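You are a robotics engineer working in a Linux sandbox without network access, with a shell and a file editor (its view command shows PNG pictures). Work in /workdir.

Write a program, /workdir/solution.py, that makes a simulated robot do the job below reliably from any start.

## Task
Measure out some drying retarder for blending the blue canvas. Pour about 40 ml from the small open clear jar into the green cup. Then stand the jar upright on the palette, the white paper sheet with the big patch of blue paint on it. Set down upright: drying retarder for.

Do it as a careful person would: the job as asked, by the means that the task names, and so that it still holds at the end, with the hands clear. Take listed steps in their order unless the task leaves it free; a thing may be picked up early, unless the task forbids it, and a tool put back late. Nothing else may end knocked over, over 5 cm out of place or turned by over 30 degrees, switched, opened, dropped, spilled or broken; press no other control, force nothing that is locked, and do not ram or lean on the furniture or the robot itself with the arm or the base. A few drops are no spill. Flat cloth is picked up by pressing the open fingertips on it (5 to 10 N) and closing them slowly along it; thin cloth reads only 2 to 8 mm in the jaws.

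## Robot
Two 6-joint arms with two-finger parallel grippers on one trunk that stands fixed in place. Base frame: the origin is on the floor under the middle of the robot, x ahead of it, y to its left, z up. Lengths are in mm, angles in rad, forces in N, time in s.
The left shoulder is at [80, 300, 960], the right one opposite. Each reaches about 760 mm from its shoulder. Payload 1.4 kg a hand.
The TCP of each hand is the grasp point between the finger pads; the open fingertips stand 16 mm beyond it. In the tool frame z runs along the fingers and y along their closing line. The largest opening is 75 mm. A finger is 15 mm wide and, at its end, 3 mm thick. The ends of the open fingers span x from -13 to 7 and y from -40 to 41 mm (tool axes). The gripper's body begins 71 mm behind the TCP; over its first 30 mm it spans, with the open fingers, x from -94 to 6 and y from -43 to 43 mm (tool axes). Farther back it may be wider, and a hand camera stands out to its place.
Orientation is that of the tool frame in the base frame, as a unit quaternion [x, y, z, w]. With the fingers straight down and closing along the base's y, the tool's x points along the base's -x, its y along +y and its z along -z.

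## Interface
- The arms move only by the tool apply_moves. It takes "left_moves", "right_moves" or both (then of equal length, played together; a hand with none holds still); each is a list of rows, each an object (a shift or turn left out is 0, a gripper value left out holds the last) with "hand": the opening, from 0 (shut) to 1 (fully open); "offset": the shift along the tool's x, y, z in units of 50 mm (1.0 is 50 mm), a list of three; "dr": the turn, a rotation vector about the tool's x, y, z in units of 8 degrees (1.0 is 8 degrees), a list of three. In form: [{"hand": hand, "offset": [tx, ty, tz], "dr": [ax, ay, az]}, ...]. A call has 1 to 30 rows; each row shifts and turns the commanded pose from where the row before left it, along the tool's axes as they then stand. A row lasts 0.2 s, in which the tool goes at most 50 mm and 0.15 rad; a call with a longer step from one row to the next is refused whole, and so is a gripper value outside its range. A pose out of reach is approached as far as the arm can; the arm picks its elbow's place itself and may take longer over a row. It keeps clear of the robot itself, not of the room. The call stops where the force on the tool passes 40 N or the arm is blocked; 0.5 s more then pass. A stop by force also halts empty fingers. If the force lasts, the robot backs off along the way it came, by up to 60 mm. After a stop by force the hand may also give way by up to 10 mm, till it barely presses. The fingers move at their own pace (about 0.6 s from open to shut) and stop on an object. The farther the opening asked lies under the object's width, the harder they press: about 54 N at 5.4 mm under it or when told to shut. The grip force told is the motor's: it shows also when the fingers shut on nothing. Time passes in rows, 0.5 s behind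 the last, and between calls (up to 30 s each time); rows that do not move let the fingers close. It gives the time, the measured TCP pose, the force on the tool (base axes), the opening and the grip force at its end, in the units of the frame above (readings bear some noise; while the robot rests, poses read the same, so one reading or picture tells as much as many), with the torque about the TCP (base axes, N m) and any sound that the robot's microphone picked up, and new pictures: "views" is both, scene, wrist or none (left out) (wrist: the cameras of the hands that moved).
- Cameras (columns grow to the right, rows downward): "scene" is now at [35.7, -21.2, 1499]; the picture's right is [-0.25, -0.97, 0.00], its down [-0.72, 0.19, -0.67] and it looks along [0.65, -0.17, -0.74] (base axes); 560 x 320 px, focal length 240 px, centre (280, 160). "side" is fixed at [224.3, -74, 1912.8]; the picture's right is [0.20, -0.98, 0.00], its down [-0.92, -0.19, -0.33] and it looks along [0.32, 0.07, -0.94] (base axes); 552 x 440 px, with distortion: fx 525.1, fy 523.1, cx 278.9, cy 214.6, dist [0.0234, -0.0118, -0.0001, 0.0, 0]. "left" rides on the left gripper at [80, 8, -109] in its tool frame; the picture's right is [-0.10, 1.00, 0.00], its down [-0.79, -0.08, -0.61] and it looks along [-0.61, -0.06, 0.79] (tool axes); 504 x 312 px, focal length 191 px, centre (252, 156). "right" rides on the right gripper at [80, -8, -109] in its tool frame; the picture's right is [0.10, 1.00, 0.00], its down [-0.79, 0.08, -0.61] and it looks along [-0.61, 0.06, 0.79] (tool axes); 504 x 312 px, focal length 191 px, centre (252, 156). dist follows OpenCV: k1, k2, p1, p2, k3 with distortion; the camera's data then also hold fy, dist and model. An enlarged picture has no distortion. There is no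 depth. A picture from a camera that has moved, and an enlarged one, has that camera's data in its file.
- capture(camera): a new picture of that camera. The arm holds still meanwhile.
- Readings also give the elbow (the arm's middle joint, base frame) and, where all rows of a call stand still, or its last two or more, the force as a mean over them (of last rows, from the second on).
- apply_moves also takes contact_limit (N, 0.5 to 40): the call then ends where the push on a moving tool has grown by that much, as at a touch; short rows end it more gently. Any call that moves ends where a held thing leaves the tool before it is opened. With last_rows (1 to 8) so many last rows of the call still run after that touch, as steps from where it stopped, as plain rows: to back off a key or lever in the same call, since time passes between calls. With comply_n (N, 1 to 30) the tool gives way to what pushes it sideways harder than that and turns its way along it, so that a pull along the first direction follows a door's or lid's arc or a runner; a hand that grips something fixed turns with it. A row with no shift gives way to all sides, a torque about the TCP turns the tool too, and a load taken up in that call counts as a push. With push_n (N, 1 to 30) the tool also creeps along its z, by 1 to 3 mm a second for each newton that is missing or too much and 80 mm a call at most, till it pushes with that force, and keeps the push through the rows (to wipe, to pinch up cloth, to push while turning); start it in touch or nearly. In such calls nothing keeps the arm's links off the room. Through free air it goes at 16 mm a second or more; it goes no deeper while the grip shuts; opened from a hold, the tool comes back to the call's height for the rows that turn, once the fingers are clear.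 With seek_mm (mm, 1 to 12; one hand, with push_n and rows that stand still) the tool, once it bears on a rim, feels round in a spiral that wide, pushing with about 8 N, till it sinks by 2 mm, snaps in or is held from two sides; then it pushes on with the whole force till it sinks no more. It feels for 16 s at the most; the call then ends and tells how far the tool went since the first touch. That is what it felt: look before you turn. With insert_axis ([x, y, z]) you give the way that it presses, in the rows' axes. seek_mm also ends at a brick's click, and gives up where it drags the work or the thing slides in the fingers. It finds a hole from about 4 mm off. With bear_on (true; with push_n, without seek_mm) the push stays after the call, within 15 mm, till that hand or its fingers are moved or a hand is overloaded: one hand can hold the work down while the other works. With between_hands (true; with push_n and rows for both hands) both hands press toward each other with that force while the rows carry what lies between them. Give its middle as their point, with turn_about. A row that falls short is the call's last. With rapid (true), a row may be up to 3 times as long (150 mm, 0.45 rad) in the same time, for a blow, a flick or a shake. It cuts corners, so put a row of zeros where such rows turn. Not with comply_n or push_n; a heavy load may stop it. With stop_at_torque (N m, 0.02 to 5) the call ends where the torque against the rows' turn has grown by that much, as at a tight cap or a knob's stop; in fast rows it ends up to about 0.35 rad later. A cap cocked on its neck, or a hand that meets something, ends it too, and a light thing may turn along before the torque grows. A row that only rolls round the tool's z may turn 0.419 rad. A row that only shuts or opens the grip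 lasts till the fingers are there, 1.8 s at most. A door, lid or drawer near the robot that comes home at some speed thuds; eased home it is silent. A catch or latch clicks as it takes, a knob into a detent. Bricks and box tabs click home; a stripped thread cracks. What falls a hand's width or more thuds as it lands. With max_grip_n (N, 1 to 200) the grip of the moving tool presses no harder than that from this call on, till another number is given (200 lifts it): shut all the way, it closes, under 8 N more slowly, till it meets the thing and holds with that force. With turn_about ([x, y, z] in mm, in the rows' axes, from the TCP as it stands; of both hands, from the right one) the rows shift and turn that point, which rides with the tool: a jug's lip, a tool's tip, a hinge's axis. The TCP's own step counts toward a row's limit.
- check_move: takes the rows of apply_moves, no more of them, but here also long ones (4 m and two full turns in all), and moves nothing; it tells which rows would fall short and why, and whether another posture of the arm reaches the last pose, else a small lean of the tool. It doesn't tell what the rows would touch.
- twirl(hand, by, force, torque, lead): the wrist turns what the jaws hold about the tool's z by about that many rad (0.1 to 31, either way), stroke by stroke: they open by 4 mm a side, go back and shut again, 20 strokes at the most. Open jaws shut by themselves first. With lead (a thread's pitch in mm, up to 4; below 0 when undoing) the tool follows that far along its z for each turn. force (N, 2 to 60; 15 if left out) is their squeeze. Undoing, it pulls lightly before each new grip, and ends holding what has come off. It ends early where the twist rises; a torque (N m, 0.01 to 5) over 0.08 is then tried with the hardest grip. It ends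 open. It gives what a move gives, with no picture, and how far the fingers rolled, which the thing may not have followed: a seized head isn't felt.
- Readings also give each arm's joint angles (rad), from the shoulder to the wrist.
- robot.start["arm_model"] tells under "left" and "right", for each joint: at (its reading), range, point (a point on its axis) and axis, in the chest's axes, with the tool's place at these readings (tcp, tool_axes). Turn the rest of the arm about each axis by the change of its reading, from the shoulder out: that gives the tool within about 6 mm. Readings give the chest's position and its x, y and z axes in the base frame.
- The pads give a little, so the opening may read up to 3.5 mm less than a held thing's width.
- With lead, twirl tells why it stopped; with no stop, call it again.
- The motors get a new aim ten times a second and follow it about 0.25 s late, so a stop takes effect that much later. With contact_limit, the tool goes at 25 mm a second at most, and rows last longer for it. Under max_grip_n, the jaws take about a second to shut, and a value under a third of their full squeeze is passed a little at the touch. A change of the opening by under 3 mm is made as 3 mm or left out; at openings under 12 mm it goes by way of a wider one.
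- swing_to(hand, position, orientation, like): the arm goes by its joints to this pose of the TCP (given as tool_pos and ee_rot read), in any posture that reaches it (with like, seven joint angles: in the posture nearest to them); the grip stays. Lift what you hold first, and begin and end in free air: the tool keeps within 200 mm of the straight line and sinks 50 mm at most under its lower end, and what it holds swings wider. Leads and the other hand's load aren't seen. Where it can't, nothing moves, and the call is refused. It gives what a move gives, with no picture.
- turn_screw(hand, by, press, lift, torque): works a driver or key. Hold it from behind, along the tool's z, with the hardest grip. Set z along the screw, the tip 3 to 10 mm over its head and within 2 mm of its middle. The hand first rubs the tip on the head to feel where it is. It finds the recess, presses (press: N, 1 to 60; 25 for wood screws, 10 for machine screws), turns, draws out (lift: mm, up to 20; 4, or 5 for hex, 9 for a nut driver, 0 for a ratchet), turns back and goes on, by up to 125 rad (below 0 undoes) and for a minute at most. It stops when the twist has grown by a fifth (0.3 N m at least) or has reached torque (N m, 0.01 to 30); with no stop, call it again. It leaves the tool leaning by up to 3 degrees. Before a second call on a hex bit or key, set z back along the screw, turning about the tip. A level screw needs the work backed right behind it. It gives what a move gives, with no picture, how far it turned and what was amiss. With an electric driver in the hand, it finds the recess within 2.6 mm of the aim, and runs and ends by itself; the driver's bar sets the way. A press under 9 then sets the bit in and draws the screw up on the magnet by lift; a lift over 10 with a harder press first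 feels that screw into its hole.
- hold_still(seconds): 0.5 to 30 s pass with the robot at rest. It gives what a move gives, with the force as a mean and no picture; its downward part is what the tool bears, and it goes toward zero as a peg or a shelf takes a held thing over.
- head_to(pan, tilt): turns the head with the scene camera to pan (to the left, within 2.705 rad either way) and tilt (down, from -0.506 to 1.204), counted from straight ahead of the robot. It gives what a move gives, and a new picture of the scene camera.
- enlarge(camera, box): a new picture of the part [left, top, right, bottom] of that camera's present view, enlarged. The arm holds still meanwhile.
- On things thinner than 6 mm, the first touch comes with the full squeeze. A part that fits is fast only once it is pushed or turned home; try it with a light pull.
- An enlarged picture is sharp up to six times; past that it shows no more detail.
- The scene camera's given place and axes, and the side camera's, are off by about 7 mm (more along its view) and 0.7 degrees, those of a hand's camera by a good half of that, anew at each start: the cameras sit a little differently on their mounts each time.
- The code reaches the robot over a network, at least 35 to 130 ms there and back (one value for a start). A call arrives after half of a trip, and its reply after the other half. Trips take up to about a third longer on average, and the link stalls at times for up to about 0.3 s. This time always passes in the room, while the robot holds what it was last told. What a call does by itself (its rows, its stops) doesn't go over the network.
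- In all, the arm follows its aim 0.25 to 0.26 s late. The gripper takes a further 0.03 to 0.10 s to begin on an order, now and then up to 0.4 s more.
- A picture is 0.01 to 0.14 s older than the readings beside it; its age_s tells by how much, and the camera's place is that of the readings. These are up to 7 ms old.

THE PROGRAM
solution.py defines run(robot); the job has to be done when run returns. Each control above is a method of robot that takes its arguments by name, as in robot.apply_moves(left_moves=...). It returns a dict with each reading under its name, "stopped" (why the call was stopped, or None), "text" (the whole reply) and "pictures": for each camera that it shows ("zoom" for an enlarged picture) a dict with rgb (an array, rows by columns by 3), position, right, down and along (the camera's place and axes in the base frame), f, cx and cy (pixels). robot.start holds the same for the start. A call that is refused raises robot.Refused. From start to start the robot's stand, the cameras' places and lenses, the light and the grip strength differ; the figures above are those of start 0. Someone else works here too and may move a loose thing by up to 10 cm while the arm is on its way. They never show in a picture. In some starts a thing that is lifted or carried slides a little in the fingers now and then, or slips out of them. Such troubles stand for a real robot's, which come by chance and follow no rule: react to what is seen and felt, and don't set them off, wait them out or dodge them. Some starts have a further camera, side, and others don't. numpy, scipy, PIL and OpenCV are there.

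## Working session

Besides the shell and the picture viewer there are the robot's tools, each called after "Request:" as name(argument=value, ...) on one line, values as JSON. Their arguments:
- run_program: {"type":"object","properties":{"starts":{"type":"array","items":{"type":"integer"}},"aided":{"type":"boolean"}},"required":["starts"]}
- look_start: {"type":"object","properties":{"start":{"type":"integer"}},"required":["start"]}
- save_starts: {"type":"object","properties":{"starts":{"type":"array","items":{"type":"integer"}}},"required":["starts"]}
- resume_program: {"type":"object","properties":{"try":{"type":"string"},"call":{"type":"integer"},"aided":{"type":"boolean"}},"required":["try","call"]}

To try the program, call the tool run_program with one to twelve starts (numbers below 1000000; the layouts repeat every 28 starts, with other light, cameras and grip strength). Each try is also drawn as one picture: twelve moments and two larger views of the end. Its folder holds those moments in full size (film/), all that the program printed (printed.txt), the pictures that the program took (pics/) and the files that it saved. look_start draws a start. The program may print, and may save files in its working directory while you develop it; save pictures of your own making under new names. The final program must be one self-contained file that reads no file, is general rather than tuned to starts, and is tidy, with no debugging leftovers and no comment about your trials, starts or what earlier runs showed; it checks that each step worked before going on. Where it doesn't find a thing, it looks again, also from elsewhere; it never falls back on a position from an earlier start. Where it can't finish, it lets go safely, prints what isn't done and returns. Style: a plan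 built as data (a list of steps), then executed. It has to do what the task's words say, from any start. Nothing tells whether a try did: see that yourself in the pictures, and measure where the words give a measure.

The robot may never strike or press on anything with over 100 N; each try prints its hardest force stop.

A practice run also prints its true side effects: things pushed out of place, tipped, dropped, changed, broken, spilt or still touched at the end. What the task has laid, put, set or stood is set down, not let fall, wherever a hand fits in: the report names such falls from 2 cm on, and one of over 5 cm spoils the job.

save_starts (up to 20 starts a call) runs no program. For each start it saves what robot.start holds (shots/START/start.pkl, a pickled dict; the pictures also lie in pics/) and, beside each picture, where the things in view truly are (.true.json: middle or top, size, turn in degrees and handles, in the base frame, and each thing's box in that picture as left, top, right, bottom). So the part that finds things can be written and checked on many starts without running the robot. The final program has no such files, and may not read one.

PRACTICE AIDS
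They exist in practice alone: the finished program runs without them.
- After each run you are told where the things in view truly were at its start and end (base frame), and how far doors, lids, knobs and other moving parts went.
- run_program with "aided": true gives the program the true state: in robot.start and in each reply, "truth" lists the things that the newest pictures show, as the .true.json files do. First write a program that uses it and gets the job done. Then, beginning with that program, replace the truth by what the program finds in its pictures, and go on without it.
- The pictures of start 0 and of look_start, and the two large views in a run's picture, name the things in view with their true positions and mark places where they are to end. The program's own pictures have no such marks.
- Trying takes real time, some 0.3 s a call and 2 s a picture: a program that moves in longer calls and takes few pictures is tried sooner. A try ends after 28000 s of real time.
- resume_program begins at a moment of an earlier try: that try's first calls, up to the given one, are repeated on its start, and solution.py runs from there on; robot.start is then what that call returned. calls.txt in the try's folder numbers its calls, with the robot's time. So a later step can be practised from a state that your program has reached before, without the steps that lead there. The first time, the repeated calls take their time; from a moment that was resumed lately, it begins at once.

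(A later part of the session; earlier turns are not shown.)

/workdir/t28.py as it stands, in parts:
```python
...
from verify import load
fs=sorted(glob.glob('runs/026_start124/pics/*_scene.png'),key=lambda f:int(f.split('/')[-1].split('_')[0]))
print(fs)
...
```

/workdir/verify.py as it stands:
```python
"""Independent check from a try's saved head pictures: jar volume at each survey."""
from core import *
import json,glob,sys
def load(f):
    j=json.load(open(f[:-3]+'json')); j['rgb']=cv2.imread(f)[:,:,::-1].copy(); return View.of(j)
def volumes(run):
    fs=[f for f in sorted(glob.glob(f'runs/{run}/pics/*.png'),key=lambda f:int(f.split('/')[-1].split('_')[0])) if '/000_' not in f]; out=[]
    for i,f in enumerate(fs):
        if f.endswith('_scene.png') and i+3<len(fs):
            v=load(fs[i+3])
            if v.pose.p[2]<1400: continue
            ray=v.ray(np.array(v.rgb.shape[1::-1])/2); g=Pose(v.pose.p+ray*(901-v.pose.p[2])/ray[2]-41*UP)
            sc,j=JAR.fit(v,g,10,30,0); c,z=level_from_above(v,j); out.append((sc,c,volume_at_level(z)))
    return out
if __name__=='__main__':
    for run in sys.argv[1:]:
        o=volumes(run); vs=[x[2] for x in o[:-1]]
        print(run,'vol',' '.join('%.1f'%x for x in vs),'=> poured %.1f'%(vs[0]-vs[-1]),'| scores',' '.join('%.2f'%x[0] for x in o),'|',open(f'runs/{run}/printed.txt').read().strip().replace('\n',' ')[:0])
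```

View /workdir/view/top_palette.png

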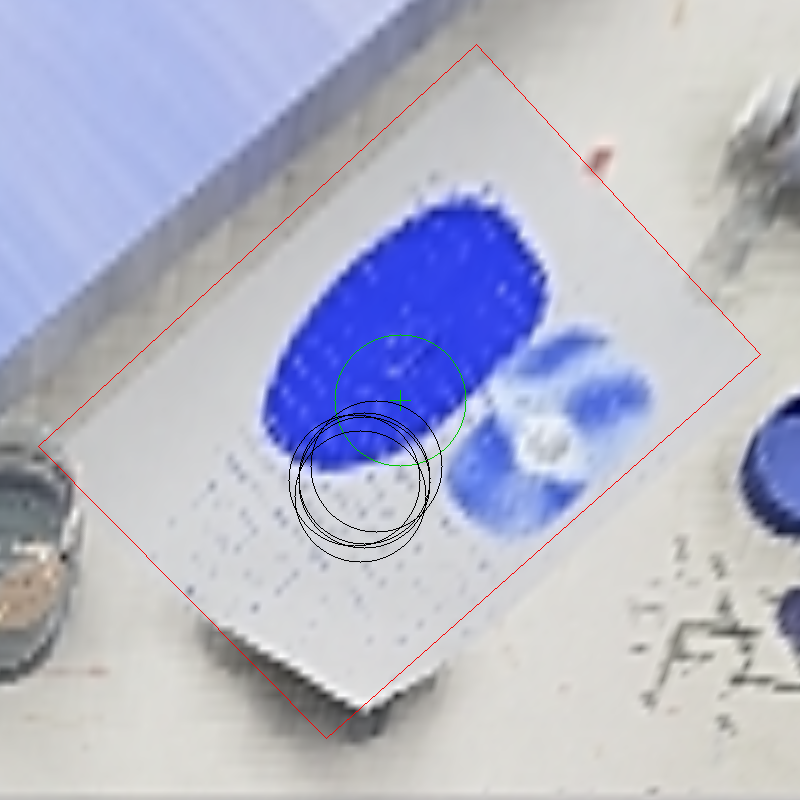

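Request:
run_program(starts=[28013,56014,84015,112016,140017,168018,196019,224020,252021,280022,308000,336003])

```text
start 28013: the program ran to its end; ended at 182 s after 134 calls; force stops 0; side effects: none; picture: runs/027_start28013/film.png
truly, at the start (base frame, mm): drying retarder jar middle [493.0, -19.0, 901.0], turned 82.0 degrees; mixing cup middle [530.0, 300.0, 910.0], turned 90.0 degrees; palette sheet middle [595.0, -224.0, 862.0], its own corners [[773.0, -262.0, 860.0], [572.0, -43.0, 860.0], [426.0, -187.0, 896.0], [618.0, -404.0, 860.0]], 100% lying open; blue flat brush middle [440.0, 289.0, 866.0], turned -94.0 degrees; blue flat brush bristles middle [433.0, 184.0, 864.0], turned to 0.3 degrees (shut 0.0, open 55.0); reading glasses middle [473.0, 409.0, 876.0], turned 139.0 degrees; drying retarder jar lid middle [565.0, -419.0, 867.0], turned 90.0 degrees; glasses left arm middle [491.0, 421.0, 865.0], turned to -0.0 degrees (shut 0.0, open 77.0); clear dust cap middle [662.0, -370.0, 876.0], turned 90.0 degrees; titanium white tube cap middle [725.0, -386.0, 880.0], turned 78.0 degrees; titanium white paint tube middle [707.0, -448.0, 871.0], turned 78.0 degrees; rinse water tub middle [645.0, 431.0, 919.0], turned 147.0 degrees
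truly, at the end (base frame, mm): drying retarder jar middle [552.0, -204.0, 901.0], turned 62.0 degrees; mixing cup middle [530.0, 300.0, 910.0], turned 90.0 degrees; palette sheet middle [595.0, -224.0, 862.0], its own corners [[773.0, -262.0, 860.0], [572.0, -43.0, 860.0], [426.0, -187.0, 897.0], [618.0, -404.0, 860.0]], 100% lying open; reading glasses middle [473.0, 409.0, 876.0], turned 139.0 degrees; glasses right arm middle [477.0, 421.0, 865.0], turned to 0.0 degrees (shut 0.0, open 87.0); glasses left arm middle [491.0, 421.0, 865.0], turned to -0.0 degrees (shut 0.0, open 77.0); drying retarder jar lid middle [565.0, -419.0, 867.0], turned 90.0 degrees; blue flat brush middle [440.0, 289.0, 866.0], turned -94.0 degrees; rinse water tub middle [645.0, 431.0, 919.0], turned 147.0 degrees; blue flat brush bristles middle [433.0, 184.0, 864.0], turned to 0.3 degrees (shut 0.0, open 55.0); clear dust cap middle [662.0, -370.0, 876.0], turned 90.0 degrees; titanium white paint tube middle [707.0, -448.0, 871.0], turned 78.0 degrees; titanium white tube cap middle [725.0, -386.0, 880.0], turned 78.0 degrees
truly, parts that move: blue flat brush bristles turns from 0 (shut) to 55 (open) degrees: 0.3 at the start, 0.3 to 0.3 on the way, 0.3 at the end; glasses left arm turns from 0 (shut) to 77 (open) degrees: -0 at the start, -0 to -0 on the way, -0 at the end; glasses right arm turns from 0 (shut) to 87 (open) degrees: 0 at the start, 0 to 0 on the way, 0 at the end; mist bottle button slides from 0 (shut) to 6 (open) mm: -0 at the start, -0 to -0 on the way, -0 at the end
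The green cup holds 38 ml and the jar stands on the palette.

start 56014: the program ran to its end; ended at 186 s after 134 calls; force stops 0; side effects: none; picture: runs/027_start56014/film.png
truly, at the start (base frame, mm): drying retarder jar middle [493.0, -69.0, 901.0], turned 82.0 degrees; mixing cup middle [530.0, 250.0, 910.0], turned 90.0 degrees; palette sheet middle [595.0, -274.0, 862.0], its own corners [[773.0, -312.0, 860.0], [572.0, -93.0, 860.0], [426.0, -237.0, 896.0], [618.0, -454.0, 860.0]], 100% lying open; blue flat brush middle [440.0, 239.0, 866.0], turned -94.0 degrees; reading glasses middle [473.0, 359.0, 876.0], turned 139.0 degrees; glasses right arm middle [477.0, 371.0, 865.0], turned to 0.0 degrees (shut 0.0, open 87.0); glasses left arm middle [491.0, 371.0, 865.0], turned to -0.0 degrees (shut 0.0, open 77.0); blue flat brush bristles middle [433.0, 134.0, 864.0], turned to 0.3 degrees (shut 0.0, open 55.0); drying retarder jar lid middle [565.0, -469.0, 867.0], turned 90.0 degrees; clear dust cap middle [662.0, -420.0, 876.0], turned 90.0 degrees; rinse water tub middle [645.0, 381.0, 919.0], turned 147.0 degrees; titanium white tube cap middle [725.0, -436.0, 880.0], turned 78.0 degrees; titanium white paint tube middle [707.0, -498.0, 871.0], turned 78.0 degrees
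truly, at the end (base frame, mm): drying retarder jar middle [563.0, -260.0, 901.0], turned 58.0 degrees; mixing cup middle [530.0, 250.0, 910.0], turned 90.0 degrees; palette sheet middle [595.0, -274.0, 862.0], its own corners [[773.0, -312.0, 860.0], [572.0, -93.0, 860.0], [426.0, -237.0, 897.0], [618.0, -454.0, 860.0]], 100% lying open; reading glasses middle [473.0, 359.0, 876.0], turned 139.0 degrees; glasses right arm middle [477.0, 371.0, 865.0], turned to 0.0 degrees (shut 0.0, open 87.0); glasses left arm middle [491.0, 371.0, 865.0], turned to -0.0 degrees (shut 0.0, open 77.0); drying retarder jar lid middle [565.0, -469.0, 867.0], turned 90.0 degrees; blue flat brush middle [440.0, 239.0, 866.0], turned -94.0 degrees; rinse water tub middle [645.0, 381.0, 919.0], turned 147.0 degrees; clear dust cap middle [662.0, -420.0, 876.0], turned 90.0 degrees; blue flat brush bristles middle [433.0, 134.0, 864.0], turned to 0.3 degrees (shut 0.0, open 55.0); titanium white paint tube middle [707.0, -498.0, 871.0], turned 78.0 degrees; titanium white tube cap middle [725.0, -436.0, 880.0], turned 78.0 degrees
truly, parts that move: glasses right arm turns from 0 (shut) to 87 (open) degrees: 0 at the start, 0 to 0 on the way, 0 at the end; glasses left arm turns from 0 (shut) to 77 (open) degrees: -0 at the start, -0 to -0 on the way, -0 at the end; blue flat brush bristles turns from 0 (shut) to 55 (open) degrees: 0.3 at the start, 0.3 to 0.3 on the way, 0.3 at the end; mist bottle button slides from 0 (shut) to 6 (open) mm: -0 at the start, -0 to -0 on the way, -0 at the end
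The green cup holds 41 ml and the jar stands on the palette.

start 84015: the program ran to its end; ended at 218 s after 158 calls; force stops 0; side effects: none; picture: runs/027_start84015/film.png
truly, at the start (base frame, mm): drying retarder jar middle [493.0, -19.0, 901.0], turned 82.0 degrees; mixing cup middle [530.0, 300.0, 910.0], turned 90.0 degrees; palette sheet middle [595.0, -224.0, 862.0], its own corners [[773.0, -262.0, 860.0], [572.0, -43.0, 860.0], [426.0, -187.0, 896.0], [618.0, -404.0, 860.0]], 100% lying open; blue flat brush middle [440.0, 289.0, 866.0], turned -94.0 degrees; blue flat brush bristles middle [433.0, 184.0, 864.0], turned to 0.3 degrees (shut 0.0, open 55.0); reading glasses middle [473.0, 409.0, 876.0], turned 139.0 degrees; drying retarder jar lid middle [565.0, -419.0, 867.0], turned 90.0 degrees; glasses right arm middle [477.0, 421.0, 865.0], turned to 0.0 degrees (shut 0.0, open 87.0); glasses left arm middle [491.0, 421.0, 865.0], turned to -0.0 degrees (shut 0.0, open 77.0); clear dust cap middle [662.0, -370.0, 876.0], turned 90.0 degrees; titanium white tube cap middle [725.0, -386.0, 880.0], turned 78.0 degrees; titanium white paint tube middle [707.0, -448.0, 871.0], turned 78.0 degrees; rinse water tub middle [645.0, 431.0, 919.0], turned 147.0 degrees
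truly, at the end (base frame, mm): drying retarder jar middle [560.0, -210.0, 901.0], turned 46.0 degrees; mixing cup middle [530.0, 300.0, 910.0], turned 90.0 degrees; palette sheet middle [595.0, -224.0, 862.0], its own corners [[773.0, -263.0, 860.0], [573.0, -43.0, 860.0], [426.0, -187.0, 897.0], [618.0, -404.0, 860.0]], 100% lying open; reading glasses middle [473.0, 409.0, 876.0], turned 139.0 degrees; glasses right arm middle [477.0, 421.0, 865.0], turned to 0.0 degrees (shut 0.0, open 87.0); glasses left arm middle [491.0, 421.0, 865.0], turned to -0.0 degrees (shut 0.0, open 77.0); blue flat brush middle [440.0, 289.0, 866.0], turned -94.0 degrees; drying retarder jar lid middle [565.0, -419.0, 867.0], turned 90.0 degrees; rinse water tub middle [645.0, 431.0, 919.0], turned 147.0 degrees; blue flat brush bristles middle [433.0, 184.0, 864.0], turned to 0.3 degrees (shut 0.0, open 55.0); clear dust cap middle [662.0, -370.0, 876.0], turned 90.0 degrees; titanium white paint tube middle [707.0, -448.0, 871.0], turned 78.0 degrees; titanium white tube cap middle [725.0, -386.0, 880.0], turned 78.0 degrees
truly, parts that move: blue flat brush bristles turns from 0 (shut) to 55 (open) degrees: 0.3 at the start, 0.3 to 0.3 on the way, 0.3 at the end; glasses right arm turns from 0 (shut) to 87 (open) degrees: 0 at the start, 0 to 0 on the way, 0 at the end; glasses left arm turns from 0 (shut) to 77 (open) degrees: -0 at the start, -0 to -0 on the way, -0 at the end; mist bottle button slides from 0 (shut) to 6 (open) mm: -0 at the start, -0 to -0 on the way, -0 at the end
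The green cup holds 44 ml and the jar stands on the palette.

start 112016: the program ran to its end; ended at 257 s after 183 calls; force stops 0; side effects: none; picture: runs/027_start112016/film.png
truly, at the start (base frame, mm): drying retarder jar middle [493.0, -69.0, 901.0], turned 82.0 degrees; mixing cup middle [530.0, 250.0, 910.0], turned 90.0 degrees; palette sheet middle [595.0, -274.0, 862.0], its own corners [[773.0, -312.0, 860.0], [572.0, -93.0, 860.0], [426.0, -237.0, 896.0], [618.0, -454.0, 860.0]], 100% lying open; blue flat brush middle [440.0, 239.0, 866.0], turned -94.0 degrees; reading glasses middle [473.0, 359.0, 876.0], turned 139.0 degrees; glasses right arm middle [477.0, 371.0, 865.0], turned to 0.0 degrees (shut 0.0, open 87.0); glasses left arm middle [491.0, 371.0, 865.0], turned to -0.0 degrees (shut 0.0, open 77.0); blue flat brush bristles middle [433.0, 134.0, 864.0], turned to 0.3 degrees (shut 0.0, open 55.0); drying retarder jar lid middle [565.0, -469.0, 867.0], turned 90.0 degrees; clear dust cap middle [662.0, -420.0, 876.0], turned 90.0 degrees; rinse water tub middle [645.0, 381.0, 919.0], turned 147.0 degrees; titanium white tube cap middle [725.0, -436.0, 880.0], turned 78.0 degrees; titanium white paint tube middle [707.0, -498.0, 871.0], turned 78.0 degrees
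truly, at the end (base frame, mm): drying retarder jar middle [555.0, -262.0, 901.0], turned 61.0 degrees; mixing cup middle [530.0, 250.0, 910.0], turned 90.0 degrees; palette sheet middle [595.0, -274.0, 862.0], its own corners [[773.0, -312.0, 860.0], [572.0, -93.0, 860.0], [426.0, -237.0, 897.0], [618.0, -454.0, 860.0]], 100% lying open; reading glasses middle [473.0, 359.0, 876.0], turned 139.0 degrees; glasses right arm middle [477.0, 371.0, 865.0], turned to 0.0 degrees (shut 0.0, open 87.0); glasses left arm middle [491.0, 371.0, 865.0], turned to -0.0 degrees (shut 0.0, open 77.0); drying retarder jar lid middle [565.0, -469.0, 867.0], turned 90.0 degrees; blue flat brush middle [440.0, 239.0, 866.0], turned -94.0 degrees; rinse water tub middle [645.0, 381.0, 919.0], turned 147.0 degrees; clear dust cap middle [662.0, -420.0, 876.0], turned 90.0 degrees; blue flat brush bristles middle [433.0, 134.0, 864.0], turned to 0.3 degrees (shut 0.0, open 55.0); titanium white paint tube middle [707.0, -498.0, 871.0], turned 78.0 degrees; titanium white tube cap middle [725.0, -436.0, 880.0], turned 78.0 degrees
truly, parts that move: glasses right arm turns from 0 (shut) to 87 (open) degrees: 0 at the start, 0 to 0 on the way, 0 at the end; glasses left arm turns from 0 (shut) to 77 (open) degrees: -0 at the start, -0 to -0 on the way, -0 at the end; blue flat brush bristles turns from 0 (shut) to 55 (open) degrees: 0.3 at the start, 0.3 to 0.3 on the way, 0.3 at the end; mist bottle button slides from 0 (shut) to 6 (open) mm: -0 at the start, -0 to -0 on the way, -0 at the end
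Setback: the jar has slid too far in the fingers.
The green cup holds 38 ml and the jar stands on the palette.

start 140017: the program ran to its end; ended at 272 s after 192 calls; force stops 0; side effects: none; picture: runs/027_start140017/film.png
truly, at the start (base frame, mm): drying retarder jar middle [493.0, -19.0, 901.0], turned 82.0 degrees; mixing cup middle [530.0, 300.0, 910.0], turned 90.0 degrees; palette sheet middle [595.0, -224.0, 862.0], its own corners [[773.0, -262.0, 860.0], [572.0, -43.0, 860.0], [426.0, -187.0, 896.0], [618.0, -404.0, 860.0]], 100% lying open; blue flat brush middle [440.0, 289.0, 866.0], turned -94.0 degrees; blue flat brush bristles middle [433.0, 184.0, 864.0], turned to 0.3 degrees (shut 0.0, open 55.0); reading glasses middle [473.0, 409.0, 876.0], turned 139.0 degrees; drying retarder jar lid middle [565.0, -419.0, 867.0], turned 90.0 degrees; glasses right arm middle [477.0, 421.0, 865.0], turned to 0.0 degrees (shut 0.0, open 87.0); glasses left arm middle [491.0, 421.0, 865.0], turned to -0.0 degrees (shut 0.0, open 77.0); clear dust cap middle [662.0, -370.0, 876.0], turned 90.0 degrees; titanium white tube cap middle [725.0, -386.0, 880.0], turned 78.0 degrees; titanium white paint tube middle [707.0, -448.0, 871.0], turned 78.0 degrees; rinse water tub middle [645.0, 431.0, 919.0], turned 147.0 degrees
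truly, at the end (base frame, mm): drying retarder jar middle [557.0, -208.0, 901.0], turned 64.0 degrees; mixing cup middle [530.0, 300.0, 910.0], turned 90.0 degrees; palette sheet middle [595.0, -223.0, 862.0], its own corners [[773.0, -261.0, 860.0], [572.0, -42.0, 860.0], [426.0, -186.0, 897.0], [618.0, -403.0, 860.0]], 100% lying open; reading glasses middle [473.0, 409.0, 876.0], turned 139.0 degrees; glasses right arm middle [477.0, 421.0, 865.0], turned to 0.0 degrees (shut 0.0, open 87.0); glasses left arm middle [491.0, 421.0, 865.0], turned to -0.0 degrees (shut 0.0, open 77.0); drying retarder jar lid middle [565.0, -419.0, 867.0], turned 90.0 degrees; blue flat brush middle [440.0, 289.0, 866.0], turned -94.0 degrees; rinse water tub middle [645.0, 431.0, 919.0], turned 147.0 degrees; blue flat brush bristles middle [433.0, 184.0, 864.0], turned to 0.3 degrees (shut 0.0, open 55.0); clear dust cap middle [662.0, -370.0, 876.0], turned 89.0 degrees; titanium white paint tube middle [707.0, -448.0, 871.0], turned 78.0 degrees; titanium white tube cap middle [725.0, -386.0, 880.0], turned 78.0 degrees
truly, parts that move: blue flat brush bristles turns from 0 (shut) to 55 (open) degrees: 0.3 at the start, 0.3 to 0.3 on the way, 0.3 at the end; glasses right arm turns from 0 (shut) to 87 (open) degrees: 0 at the start, 0 to 0 on the way, 0 at the end; glasses left arm turns from 0 (shut) to 77 (open) degrees: -0 at the start, -0 to -0 on the way, -0 at the end; mist bottle button slides from 0 (shut) to 6 (open) mm: -0 at the start, -0 to -0 on the way, -0 at the end
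Setback: the jar has slid down to its neck.
Setback: the jar has slid down to its neck.
The green cup holds 40 ml and the jar stands on the palette.

start 168018: the program ran to its end; ended at 178 s after 132 calls; force stops 0; side effects: none; picture: runs/027_start168018/film.png
truly, at the start (base frame, mm): drying retarder jar middle [493.0, -69.0, 901.0], turned 82.0 degrees; mixing cup middle [530.0, 250.0, 910.0], turned 90.0 degrees; palette sheet middle [595.0, -274.0, 862.0], its own corners [[773.0, -312.0, 860.0], [572.0, -93.0, 860.0], [426.0, -237.0, 896.0], [618.0, -454.0, 860.0]], 100% lying open; blue flat brush middle [440.0, 239.0, 866.0], turned -94.0 degrees; reading glasses middle [473.0, 359.0, 876.0], turned 139.0 degrees; glasses right arm middle [477.0, 371.0, 865.0], turned to 0.0 degrees (shut 0.0, open 87.0); glasses left arm middle [491.0, 371.0, 865.0], turned to -0.0 degrees (shut 0.0, open 77.0); blue flat brush bristles middle [433.0, 134.0, 864.0], turned to 0.3 degrees (shut 0.0, open 55.0); drying retarder jar lid middle [565.0, -469.0, 867.0], turned 90.0 degrees; clear dust cap middle [662.0, -420.0, 876.0], turned 90.0 degrees; rinse water tub middle [645.0, 381.0, 919.0], turned 147.0 degrees; titanium white tube cap middle [725.0, -436.0, 880.0], turned 78.0 degrees; titanium white paint tube middle [707.0, -498.0, 871.0], turned 78.0 degrees
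truly, at the end (base frame, mm): drying retarder jar middle [555.0, -260.0, 901.0], turned 57.0 degrees; mixing cup middle [530.0, 250.0, 910.0], turned 90.0 degrees; palette sheet middle [595.0, -274.0, 862.0], its own corners [[773.0, -312.0, 860.0], [572.0, -93.0, 860.0], [426.0, -237.0, 897.0], [618.0, -454.0, 860.0]], 100% lying open; reading glasses middle [473.0, 359.0, 876.0], turned 139.0 degrees; glasses right arm middle [477.0, 371.0, 865.0], turned to 0.0 degrees (shut 0.0, open 87.0); glasses left arm middle [491.0, 371.0, 865.0], turned to -0.0 degrees (shut 0.0, open 77.0); drying retarder jar lid middle [565.0, -469.0, 867.0], turned 90.0 degrees; blue flat brush middle [440.0, 239.0, 866.0], turned -94.0 degrees; rinse water tub middle [645.0, 381.0, 919.0], turned 147.0 degrees; clear dust cap middle [662.0, -420.0, 876.0], turned 90.0 degrees; blue flat brush bristles middle [433.0, 134.0, 864.0], turned to 0.3 degrees (shut 0.0, open 55.0); titanium white paint tube middle [707.0, -498.0, 871.0], turned 78.0 degrees; titanium white tube cap middle [725.0, -436.0, 880.0], turned 78.0 degrees
truly, parts that move: glasses right arm turns from 0 (shut) to 87 (open) degrees: 0 at the start, 0 to 0 on the way, 0 at the end; glasses left arm turns from 0 (shut) to 77 (open) degrees: -0 at the start, -0 to -0 on the way, -0 at the end; blue flat brush bristles turns from 0 (shut) to 55 (open) degrees: 0.3 at the start, 0.3 to 0.3 on the way, 0.3 at the end; mist bottle button slides from 0 (shut) to 6 (open) mm: -0 at the start, -0 to -0 on the way, -0 at the end
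The green cup holds 38 ml and the jar stands on the palette.

start 196019: the program ran to its end; ended at 191 s after 135 calls; force stops 0; side effects: none; picture: runs/027_start196019/film.png
truly, at the start (base frame, mm): drying retarder jar middle [493.0, -19.0, 901.0], turned 82.0 degrees; mixing cup middle [530.0, 300.0, 910.0], turned 90.0 degrees; palette sheet middle [595.0, -224.0, 862.0], its own corners [[773.0, -262.0, 860.0], [572.0, -43.0, 860.0], [426.0, -187.0, 896.0], [618.0, -404.0, 860.0]], 100% lying open; blue flat brush middle [440.0, 289.0, 866.0], turned -94.0 degrees; blue flat brush bristles middle [433.0, 184.0, 864.0], turned to 0.3 degrees (shut 0.0, open 55.0); reading glasses middle [473.0, 409.0, 876.0], turned 139.0 degrees; drying retarder jar lid middle [565.0, -419.0, 867.0], turned 90.0 degrees; glasses left arm middle [491.0, 421.0, 865.0], turned to -0.0 degrees (shut 0.0, open 77.0); clear dust cap middle [662.0, -370.0, 876.0], turned 90.0 degrees; titanium white tube cap middle [725.0, -386.0, 880.0], turned 78.0 degrees; titanium white paint tube middle [707.0, -448.0, 871.0], turned 78.0 degrees; rinse water tub middle [645.0, 431.0, 919.0], turned 147.0 degrees
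truly, at the end (base frame, mm): drying retarder jar middle [561.0, -205.0, 901.0], turned 35.0 degrees; mixing cup middle [530.0, 300.0, 910.0], turned 90.0 degrees; palette sheet middle [596.0, -223.0, 862.0], its own corners [[773.0, -263.0, 860.0], [574.0, -43.0, 860.0], [427.0, -186.0, 897.0], [618.0, -404.0, 860.0]], 100% lying open; reading glasses middle [473.0, 409.0, 876.0], turned 139.0 degrees; glasses right arm middle [477.0, 421.0, 865.0], turned to 0.0 degrees (shut 0.0, open 87.0); glasses left arm middle [491.0, 421.0, 865.0], turned to -0.0 degrees (shut 0.0, open 77.0); blue flat brush middle [440.0, 289.0, 866.0], turned -94.0 degrees; drying retarder jar lid middle [565.0, -419.0, 867.0], turned 90.0 degrees; rinse water tub middle [645.0, 431.0, 919.0], turned 147.0 degrees; blue flat brush bristles middle [433.0, 184.0, 864.0], turned to 0.3 degrees (shut 0.0, open 55.0); clear dust cap middle [662.0, -370.0, 876.0], turned 88.0 degrees; titanium white paint tube middle [707.0, -448.0, 871.0], turned 78.0 degrees; titanium white tube cap middle [725.0, -386.0, 880.0], turned 78.0 degrees
truly, parts that move: blue flat brush bristles turns from 0 (shut) to 55 (open) degrees: 0.3 at the start, 0.3 to 0.3 on the way, 0.3 at the end; glasses left arm turns from 0 (shut) to 77 (open) degrees: -0 at the start, -0 to -0 on the way, -0 at the end; glasses right arm turns from 0 (shut) to 87 (open) degrees: 0 at the start, 0 to 0 on the way, 0 at the end; mist bottle button slides from 0 (shut) to 6 (open) mm: -0 at the start, -0 to -0 on the way, -0 at the end
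The green cup holds 39 ml and the jar stands on the palette.

start 224020: the program ran to its end; ended at 186 s after 129 calls; force stops 0; side effects: none; picture: runs/027_start224020/film.png
truly, at the start (base frame, mm): drying retarder jar middle [493.0, -69.0, 901.0], turned 82.0 degrees; mixing cup middle [530.0, 250.0, 910.0], turned 90.0 degrees; palette sheet middle [595.0, -274.0, 862.0], its own corners [[773.0, -312.0, 860.0], [572.0, -93.0, 860.0], [426.0, -237.0, 896.0], [618.0, -454.0, 860.0]], 100% lying open; blue flat brush middle [440.0, 239.0, 866.0], turned -94.0 degrees; reading glasses middle [473.0, 359.0, 876.0], turned 139.0 degrees; glasses right arm middle [477.0, 371.0, 865.0], turned to 0.0 degrees (shut 0.0, open 87.0); glasses left arm middle [491.0, 371.0, 865.0], turned to -0.0 degrees (shut 0.0, open 77.0); blue flat brush bristles middle [433.0, 134.0, 864.0], turned to 0.3 degrees (shut 0.0, open 55.0); drying retarder jar lid middle [565.0, -469.0, 867.0], turned 90.0 degrees; clear dust cap middle [662.0, -420.0, 876.0], turned 90.0 degrees; rinse water tub middle [645.0, 381.0, 919.0], turned 147.0 degrees; titanium white tube cap middle [725.0, -436.0, 880.0], turned 78.0 degrees; titanium white paint tube middle [707.0, -498.0, 871.0], turned 78.0 degrees
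truly, at the end (base frame, mm): drying retarder jar middle [557.0, -253.0, 901.0], turned 58.0 degrees; mixing cup middle [530.0, 250.0, 910.0], turned 90.0 degrees; palette sheet middle [596.0, -274.0, 862.0], its own corners [[773.0, -312.0, 860.0], [573.0, -93.0, 860.0], [427.0, -237.0, 897.0], [618.0, -454.0, 860.0]], 100% lying open; reading glasses middle [473.0, 359.0, 876.0], turned 139.0 degrees; glasses right arm middle [477.0, 371.0, 865.0], turned to 0.0 degrees (shut 0.0, open 87.0); glasses left arm middle [491.0, 371.0, 865.0], turned to -0.0 degrees (shut 0.0, open 77.0); drying retarder jar lid middle [565.0, -469.0, 867.0], turned 90.0 degrees; blue flat brush middle [440.0, 239.0, 866.0], turned -94.0 degrees; rinse water tub middle [645.0, 381.0, 919.0], turned 147.0 degrees; clear dust cap middle [662.0, -420.0, 876.0], turned 90.0 degrees; blue flat brush bristles middle [433.0, 134.0, 864.0], turned to 0.3 degrees (shut 0.0, open 55.0); titanium white paint tube middle [707.0, -498.0, 871.0], turned 78.0 degrees; titanium white tube cap middle [725.0, -436.0, 880.0], turned 78.0 degrees
truly, parts that move: glasses right arm turns from 0 (shut) to 87 (open) degrees: 0 at the start, 0 to 0 on the way, 0 at the end; glasses left arm turns from 0 (shut) to 77 (open) degrees: -0 at the start, -0 to -0 on the way, -0 at the end; blue flat brush bristles turns from 0 (shut) to 55 (open) degrees: 0.3 at the start, 0.3 to 0.3 on the way, 0.3 at the end; mist bottle button slides from 0 (shut) to 6 (open) mm: -0 at the start, -0 to -0 on the way, -0 at the end
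The green cup holds 39 ml and the jar stands on the palette.

start 252021: the program ran to its end; ended at 211 s after 148 calls; force stops 0; side effects: none; picture: runs/027_start252021/film.png
truly, at the start (base frame, mm): drying retarder jar middle [493.0, -19.0, 901.0], turned 82.0 degrees; mixing cup middle [530.0, 300.0, 910.0], turned 90.0 degrees; palette sheet middle [595.0, -224.0, 862.0], its own corners [[773.0, -262.0, 860.0], [572.0, -43.0, 860.0], [426.0, -187.0, 896.0], [618.0, -404.0, 860.0]], 100% lying open; blue flat brush middle [440.0, 289.0, 866.0], turned -94.0 degrees; blue flat brush bristles middle [433.0, 184.0, 864.0], turned to 0.3 degrees (shut 0.0, open 55.0); reading glasses middle [473.0, 409.0, 876.0], turned 139.0 degrees; drying retarder jar lid middle [565.0, -419.0, 867.0], turned 90.0 degrees; glasses right arm middle [477.0, 421.0, 865.0], turned to 0.0 degrees (shut 0.0, open 87.0); glasses left arm middle [491.0, 421.0, 865.0], turned to -0.0 degrees (shut 0.0, open 77.0); clear dust cap middle [662.0, -370.0, 876.0], turned 90.0 degrees; titanium white tube cap middle [725.0, -386.0, 880.0], turned 78.0 degrees; titanium white paint tube middle [707.0, -448.0, 871.0], turned 78.0 degrees; rinse water tub middle [645.0, 431.0, 919.0], turned 147.0 degrees
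truly, at the end (base frame, mm): drying retarder jar middle [552.0, -203.0, 901.0], turned 71.0 degrees; mixing cup middle [530.0, 300.0, 910.0], turned 90.0 degrees; palette sheet middle [595.0, -224.0, 862.0], its own corners [[773.0, -262.0, 860.0], [572.0, -43.0, 860.0], [426.0, -187.0, 897.0], [618.0, -404.0, 860.0]], 100% lying open; reading glasses middle [473.0, 409.0, 876.0], turned 139.0 degrees; glasses right arm middle [477.0, 421.0, 865.0], turned to 0.0 degrees (shut 0.0, open 87.0); glasses left arm middle [491.0, 421.0, 865.0], turned to -0.0 degrees (shut 0.0, open 77.0); blue flat brush middle [440.0, 289.0, 866.0], turned -94.0 degrees; drying retarder jar lid middle [565.0, -419.0, 867.0], turned 90.0 degrees; rinse water tub middle [645.0, 431.0, 919.0], turned 147.0 degrees; blue flat brush bristles middle [433.0, 184.0, 864.0], turned to 0.3 degrees (shut 0.0, open 55.0); clear dust cap middle [662.0, -370.0, 876.0], turned 90.0 degrees; titanium white paint tube middle [707.0, -448.0, 871.0], turned 78.0 degrees; titanium white tube cap middle [725.0, -386.0, 880.0], turned 78.0 degrees
truly, parts that move: blue flat brush bristles turns from 0 (shut) to 55 (open) degrees: 0.3 at the start, 0.3 to 0.3 on the way, 0.3 at the end; glasses right arm turns from 0 (shut) to 87 (open) degrees: 0 at the start, 0 to 0 on the way, 0 at the end; glasses left arm turns from 0 (shut) to 77 (open) degrees: -0 at the start, -0 to -0 on the way, -0 at the end; mist bottle button slides from 0 (shut) to 6 (open) mm: -0 at the start, -0 to -0 on the way, -0 at the end
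The green cup holds 39 ml and the jar stands on the palette.

start 280022: the program ran to its end; ended at 191 s after 142 calls; force stops 0; side effects: none; picture: runs/027_start280022/film.png
truly, at the start (base frame, mm): drying retarder jar middle [493.0, -69.0, 901.0], turned 82.0 degrees; mixing cup middle [530.0, 250.0, 910.0], turned 90.0 degrees; palette sheet middle [595.0, -274.0, 862.0], its own corners [[773.0, -312.0, 860.0], [572.0, -93.0, 860.0], [426.0, -237.0, 896.0], [618.0, -454.0, 860.0]], 100% lying open; blue flat brush middle [440.0, 239.0, 866.0], turned -94.0 degrees; reading glasses middle [473.0, 359.0, 876.0], turned 139.0 degrees; glasses right arm middle [477.0, 371.0, 865.0], turned to 0.0 degrees (shut 0.0, open 87.0); glasses left arm middle [491.0, 371.0, 865.0], turned to -0.0 degrees (shut 0.0, open 77.0); blue flat brush bristles middle [433.0, 134.0, 864.0], turned to 0.3 degrees (shut 0.0, open 55.0); drying retarder jar lid middle [565.0, -469.0, 867.0], turned 90.0 degrees; clear dust cap middle [662.0, -420.0, 876.0], turned 90.0 degrees; titanium white tube cap middle [725.0, -436.0, 880.0], turned 78.0 degrees; rinse water tub middle [645.0, 381.0, 919.0], turned 147.0 degrees; titanium white paint tube middle [707.0, -498.0, 871.0], turned 78.0 degrees
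truly, at the end (base frame, mm): drying retarder jar middle [562.0, -259.0, 901.0], turned 58.0 degrees; mixing cup middle [530.0, 250.0, 910.0], turned 90.0 degrees; palette sheet middle [595.0, -274.0, 862.0], its own corners [[773.0, -312.0, 860.0], [572.0, -93.0, 860.0], [426.0, -237.0, 897.0], [618.0, -454.0, 860.0]], 100% lying open; reading glasses middle [473.0, 359.0, 876.0], turned 139.0 degrees; glasses right arm middle [477.0, 371.0, 865.0], turned to 0.0 degrees (shut 0.0, open 87.0); glasses left arm middle [491.0, 371.0, 865.0], turned to -0.0 degrees (shut 0.0, open 77.0); drying retarder jar lid middle [565.0, -469.0, 867.0], turned 90.0 degrees; blue flat brush middle [440.0, 239.0, 866.0], turned -94.0 degrees; rinse water tub middle [645.0, 381.0, 919.0], turned 147.0 degrees; clear dust cap middle [662.0, -420.0, 876.0], turned 90.0 degrees; blue flat brush bristles middle [433.0, 134.0, 864.0], turned to 0.3 degrees (shut 0.0, open 55.0); titanium white paint tube middle [707.0, -498.0, 871.0], turned 78.0 degrees; titanium white tube cap middle [725.0, -436.0, 880.0], turned 78.0 degrees
truly, parts that move: glasses right arm turns from 0 (shut) to 87 (open) degrees: 0 at the start, 0 to 0 on the way, 0 at the end; glasses left arm turns from 0 (shut) to 77 (open) degrees: -0 at the start, -0 to -0 on the way, -0 at the end; blue flat brush bristles turns from 0 (shut) to 55 (open) degrees: 0.3 at the start, 0.3 to 0.3 on the way, 0.3 at the end; mist bottle button slides from 0 (shut) to 6 (open) mm: -0 at the start, -0 to -0 on the way, -0 at the end
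The green cup holds 39 ml and the jar stands on the palette.

start 308000: the program ran to its end; ended at 255 s after 192 calls; force stops 0; side effects: none; picture: runs/027_start308000/film.png
truly, at the start (base frame, mm): drying retarder jar middle [543.0, -119.0, 901.0], turned 82.0 degrees; mixing cup middle [580.0, 200.0, 910.0], turned 90.0 degrees; palette sheet middle [645.0, -324.0, 862.0], its own corners [[823.0, -362.0, 860.0], [622.0, -143.0, 860.0], [476.0, -287.0, 896.0], [668.0, -504.0, 860.0]], 100% lying open; reading glasses middle [523.0, 309.0, 876.0], turned 139.0 degrees; glasses right arm middle [527.0, 321.0, 865.0], turned to 0.0 degrees (shut 0.0, open 87.0); glasses left arm middle [541.0, 321.0, 865.0], turned to -0.0 degrees (shut 0.0, open 77.0); blue flat brush middle [490.0, 189.0, 866.0], turned -94.0 degrees; blue flat brush bristles middle [483.0, 84.0, 864.0], turned to 0.3 degrees (shut 0.0, open 55.0); rinse water tub middle [695.0, 331.0, 919.0], turned 147.0 degrees; drying retarder jar lid middle [615.0, -519.0, 867.0], turned 90.0 degrees; clear dust cap middle [712.0, -470.0, 876.0], turned 90.0 degrees; titanium white tube cap middle [775.0, -486.0, 880.0], turned 78.0 degrees; titanium white paint tube middle [757.0, -548.0, 871.0], turned 78.0 degrees; mist bottle middle [836.0, 242.0, 897.0], turned -20.0 degrees; mist bottle pump head middle [836.0, 242.0, 907.0], turned -20.0 degrees; mist bottle button middle [836.0, 242.0, 957.0], slid to -0.0 (shut 0.0, open 6.0)
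truly, at the end (base frame, mm): drying retarder jar middle [595.0, -299.0, 901.0], turned 69.0 degrees; mixing cup middle [580.0, 200.0, 910.0], turned 90.0 degrees; palette sheet middle [645.0, -324.0, 862.0], its own corners [[823.0, -362.0, 860.0], [622.0, -143.0, 860.0], [476.0, -287.0, 898.0], [668.0, -504.0, 860.0]], 100% lying open; reading glasses middle [523.0, 309.0, 876.0], turned 139.0 degrees; glasses right arm middle [527.0, 321.0, 865.0], turned to 0.0 degrees (shut 0.0, open 87.0); glasses left arm middle [541.0, 321.0, 865.0], turned to -0.0 degrees (shut 0.0, open 77.0); drying retarder jar lid middle [615.0, -519.0, 867.0], turned 90.0 degrees; blue flat brush middle [490.0, 189.0, 866.0], turned -94.0 degrees; rinse water tub middle [695.0, 331.0, 919.0], turned 147.0 degrees; clear dust cap middle [712.0, -470.0, 876.0], turned 90.0 degrees; blue flat brush bristles middle [483.0, 84.0, 864.0], turned to 0.3 degrees (shut 0.0, open 55.0)
truly, parts that move: glasses right arm turns from 0 (shut) to 87 (open) degrees: 0 at the start, 0 to 0 on the way, 0 at the end; glasses left arm turns from 0 (shut) to 77 (open) degrees: -0 at the start, -0 to -0 on the way, -0 at the end; blue flat brush bristles turns from 0 (shut) to 55 (open) degrees: 0.3 at the start, 0.3 to 0.3 on the way, 0.3 at the end; mist bottle button slides from 0 (shut) to 6 (open) mm: -0 at the start, -0 to -0 on the way, -0 at the end
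Setback: the jar has slid too far in the fingers.
Setback: the jar has slid too far in the fingers.
The green cup holds 40 ml and the jar stands on the palette.

start 336003: the program ran to its end; ended at 180 s after 129 calls; force stops 0; side effects: none; picture: runs/027_start336003/film.png
truly, at the start (base frame, mm): drying retarder jar middle [543.0, -119.0, 901.0], turned 82.0 degrees; mixing cup middle [580.0, 200.0, 910.0], turned 90.0 degrees; palette sheet middle [645.0, -324.0, 862.0], its own corners [[823.0, -362.0, 860.0], [622.0, -143.0, 860.0], [476.0, -287.0, 896.0], [668.0, -504.0, 860.0]], 100% lying open; reading glasses middle [523.0, 309.0, 876.0], turned 139.0 degrees; glasses right arm middle [527.0, 321.0, 865.0], turned to 0.0 degrees (shut 0.0, open 87.0); glasses left arm middle [541.0, 321.0, 865.0], turned to -0.0 degrees (shut 0.0, open 77.0); blue flat brush middle [490.0, 189.0, 866.0], turned -94.0 degrees; blue flat brush bristles middle [483.0, 84.0, 864.0], turned to 0.3 degrees (shut 0.0, open 55.0); rinse water tub middle [695.0, 331.0, 919.0], turned 147.0 degrees; drying retarder jar lid middle [615.0, -519.0, 867.0], turned 90.0 degrees; clear dust cap middle [712.0, -470.0, 876.0], turned 90.0 degrees; titanium white tube cap middle [775.0, -486.0, 880.0], turned 78.0 degrees; titanium white paint tube middle [757.0, -548.0, 871.0], turned 78.0 degrees; mist bottle middle [836.0, 242.0, 897.0], turned -20.0 degrees; mist bottle pump head middle [836.0, 242.0, 907.0], turned -20.0 degrees
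truly, at the end (base frame, mm): drying retarder jar middle [608.0, -320.0, 901.0], turned 59.0 degrees; mixing cup middle [580.0, 200.0, 910.0], turned 90.0 degrees; palette sheet middle [646.0, -324.0, 862.0], its own corners [[823.0, -362.0, 860.0], [623.0, -143.0, 860.0], [477.0, -287.0, 897.0], [668.0, -504.0, 860.0]], 100% lying open; reading glasses middle [523.0, 309.0, 876.0], turned 139.0 degrees; glasses right arm middle [527.0, 321.0, 865.0], turned to 0.0 degrees (shut 0.0, open 87.0); glasses left arm middle [541.0, 321.0, 865.0], turned to -0.0 degrees (shut 0.0, open 77.0); drying retarder jar lid middle [615.0, -519.0, 867.0], turned 90.0 degrees; blue flat brush middle [490.0, 189.0, 866.0], turned -94.0 degrees; rinse water tub middle [695.0, 331.0, 919.0], turned 147.0 degrees; clear dust cap middle [712.0, -470.0, 876.0], turned 90.0 degrees; blue flat brush bristles middle [483.0, 84.0, 864.0], turned to 0.3 degrees (shut 0.0, open 55.0)
truly, parts that move: glasses right arm turns from 0 (shut) to 87 (open) degrees: 0 at the start, 0 to 0 on the way, 0 at the end; glasses left arm turns from 0 (shut) to 77 (open) degrees: -0 at the start, -0 to -0 on the way, -0 at the end; blue flat brush bristles turns from 0 (shut) to 55 (open) degrees: 0.3 at the start, 0.3 to 0.3 on the way, 0.3 at the end; mist bottle button slides from 0 (shut) to 6 (open) mm: -0 at the start, -0 to -0 on the way, -0 at the end
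The green cup holds 39 ml and the jar stands on the palette.
```

```bash
cd /workdir; cmp solution.py good_v3.py && cmp solution.py core.py && echo same; python3 verify.py $(cd runs; ls -d 027_*); grep -c Setback runs/02[67]_*/printed.txt | grep -v ":0"; python3 - <<'E'
import glob,cv2,numpy as np
tiles=[]
for d in sorted(glob.glob('runs/02[67]_*')):
    fs=sorted(glob.glob(d+'/pics/*_scene.png'),key=lambda f:int(f.split('/')[-1].split('_')[0]))
    im=cv2.imread(fs[-1]); h,w=im.shape[:2]
    t=cv2.resize(im[int(.22*h):int(.72*h),int(.25*w):int(.82*w)],(400,200),interpolation=cv2.INTER_CUBIC)
    cv2.putText(t,d.split('start')[1],(4,16),0,0.55,(0,0,255),2); tiles.append(t)
cv2.imwrite('view/ends.png',np.vstack([np.hstack(tiles[i:i+4]) for i in range(0,24,4)]))
E
```

```text
same
027_start112016 vol 79.6 79.6 40.9 => poured 38.7 | scores 0.46 0.45 0.46 0.53 | 
027_start140017 vol 90.1 89.1 49.8 51.4 => poured 38.7 | scores 0.45 0.41 0.45 0.42 0.50 | 
027_start168018 vol 78.3 40.3 => poured 38.0 | scores 0.43 0.42 0.49 | 
027_start196019 vol 107.5 66.2 => poured 41.3 | scores 0.41 0.47 0.47 | 
027_start224020 vol 94.0 55.0 => poured 39.0 | scores 0.45 0.43 0.51 | 
027_start252021 vol 92.7 51.8 => poured 41.0 | scores 0.46 0.49 0.52 | 
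027_start280022 vol 110.8 70.1 => poured 40.6 | scores 0.39 0.40 0.47 | 
027_start28013 vol 78.0 39.0 => poured 39.0 | scores 0.45 0.43 0.51 | 
027_start308000 vol 108.8 108.5 108.5 68.8 => poured 40.0 | scores 0.46 0.44 0.46 0.47 0.50 | 
027_start336003 vol 84.9 45.5 => poured 39.3 | scores 0.46 0.46 0.48 | 
027_start56014 vol 99.3 59.6 => poured 39.7 | scores 0.43 0.44 0.49 | 
027_start84015 vol 96.0 52.4 => poured 43.6 | scores 0.45 0.46 0.50 | 
runs/026_start120/printed.txt:1
runs/026_start124/printed.txt:3
runs/027_start112016/printed.txt:1
runs/027_start140017/printed.txt:2
runs/027_start308000/printed.txt:2
```

View /workdir/view/ends.png

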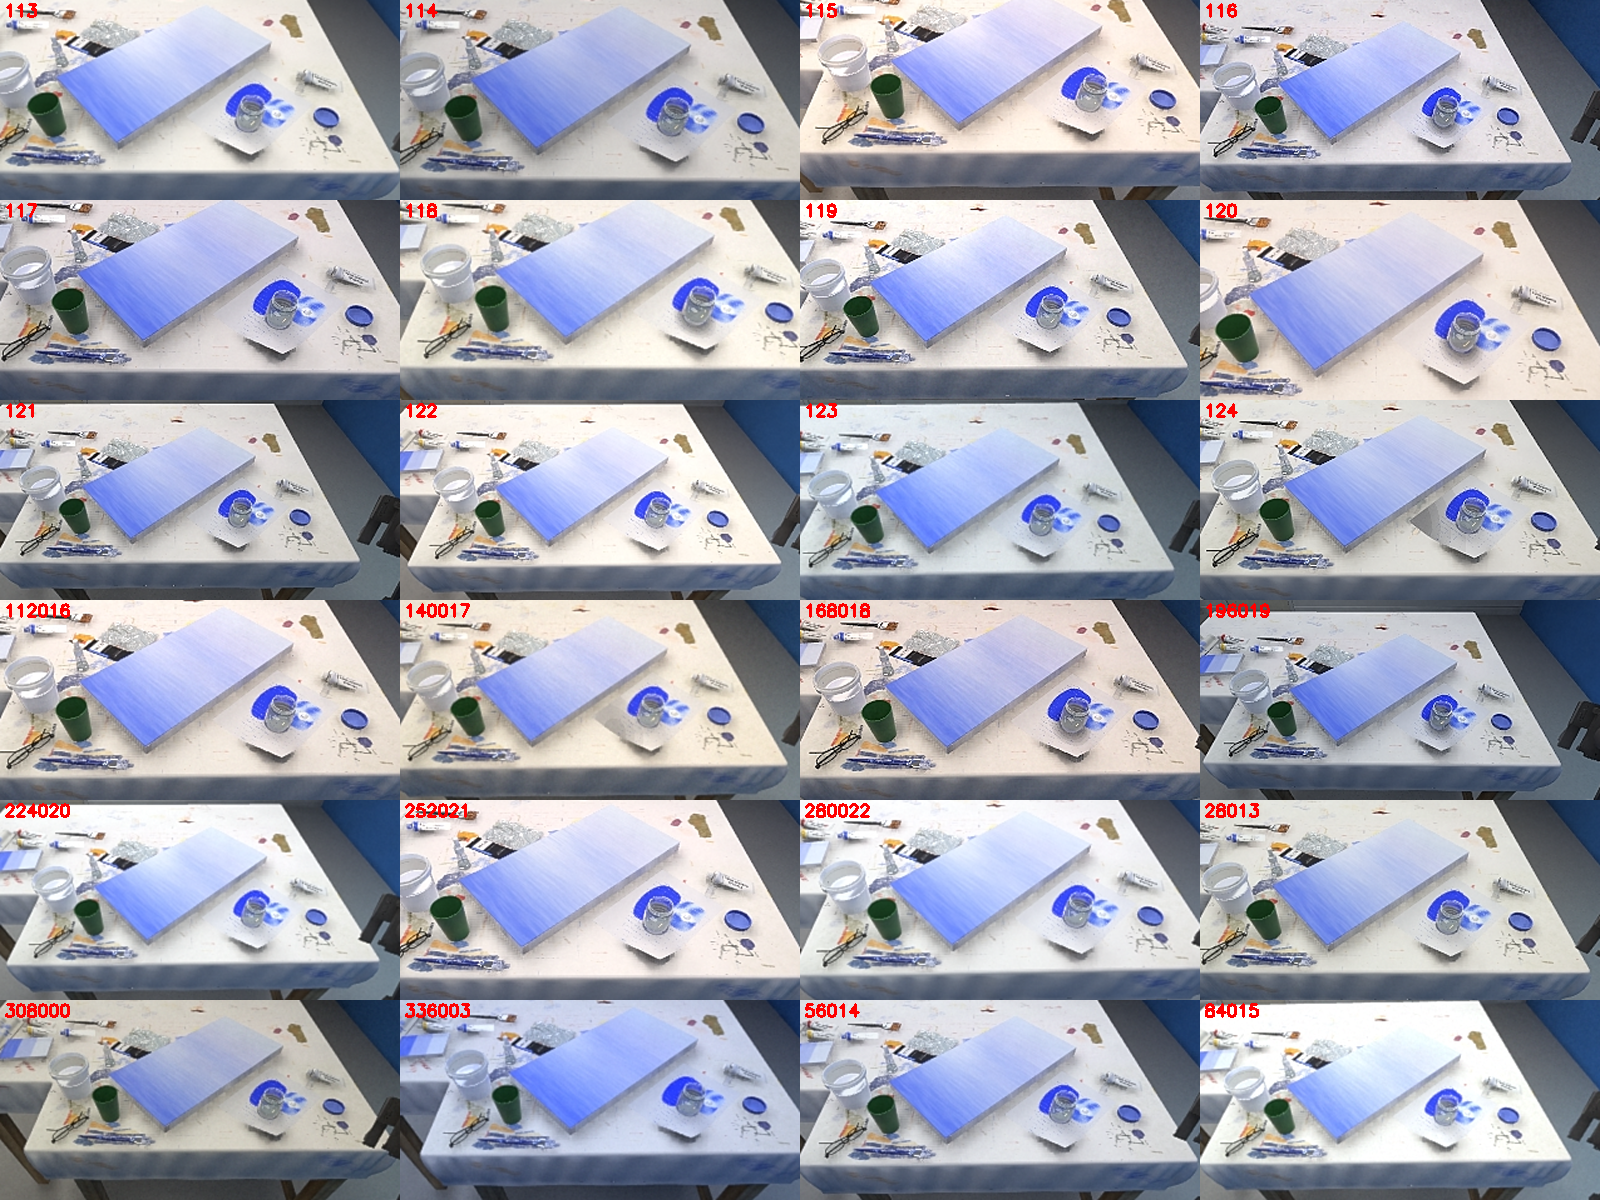

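```bash
cd /workdir && python3 - <<'E'
import glob,cv2,numpy as np
rows=[]
for d in ['runs/026_start124','runs/027_start140017']:
    fs=sorted(glob.glob(d+'/pics/*_scene.png'),key=lambda f:int(f.split('/')[-1].split('_')[0]))[1:]
    tiles=[]
    for f in fs[:4]:
        im=cv2.imread(f); h,w=im.shape[:2]
        t=cv2.resize(im[int(.38*h):int(.70*h),int(.47*w):int(.74*w)],(400,270),interpolation=cv2.INTER_CUBIC)
        cv2.putText(t,f.split('/')[-1][:3],(4,16),0,0.55,(0,0,255),2); tiles.append(t)
    rows.append(np.hstack(tiles))
cv2.imwrite('view/dark.png',np.vstack(rows))
E
cat runs/026_start124/printed.txt; ls runs/026_start124
```

```text
Setback: the jar slipped out of the fingers.
Setback: the jar slipped out of the fingers.
Setback: the jar has slid too far in the fingers.
The green cup holds 39 ml and the jar stands on the palette.
calls.txt
film
film.png
pics
printed.txt
solution.py
```

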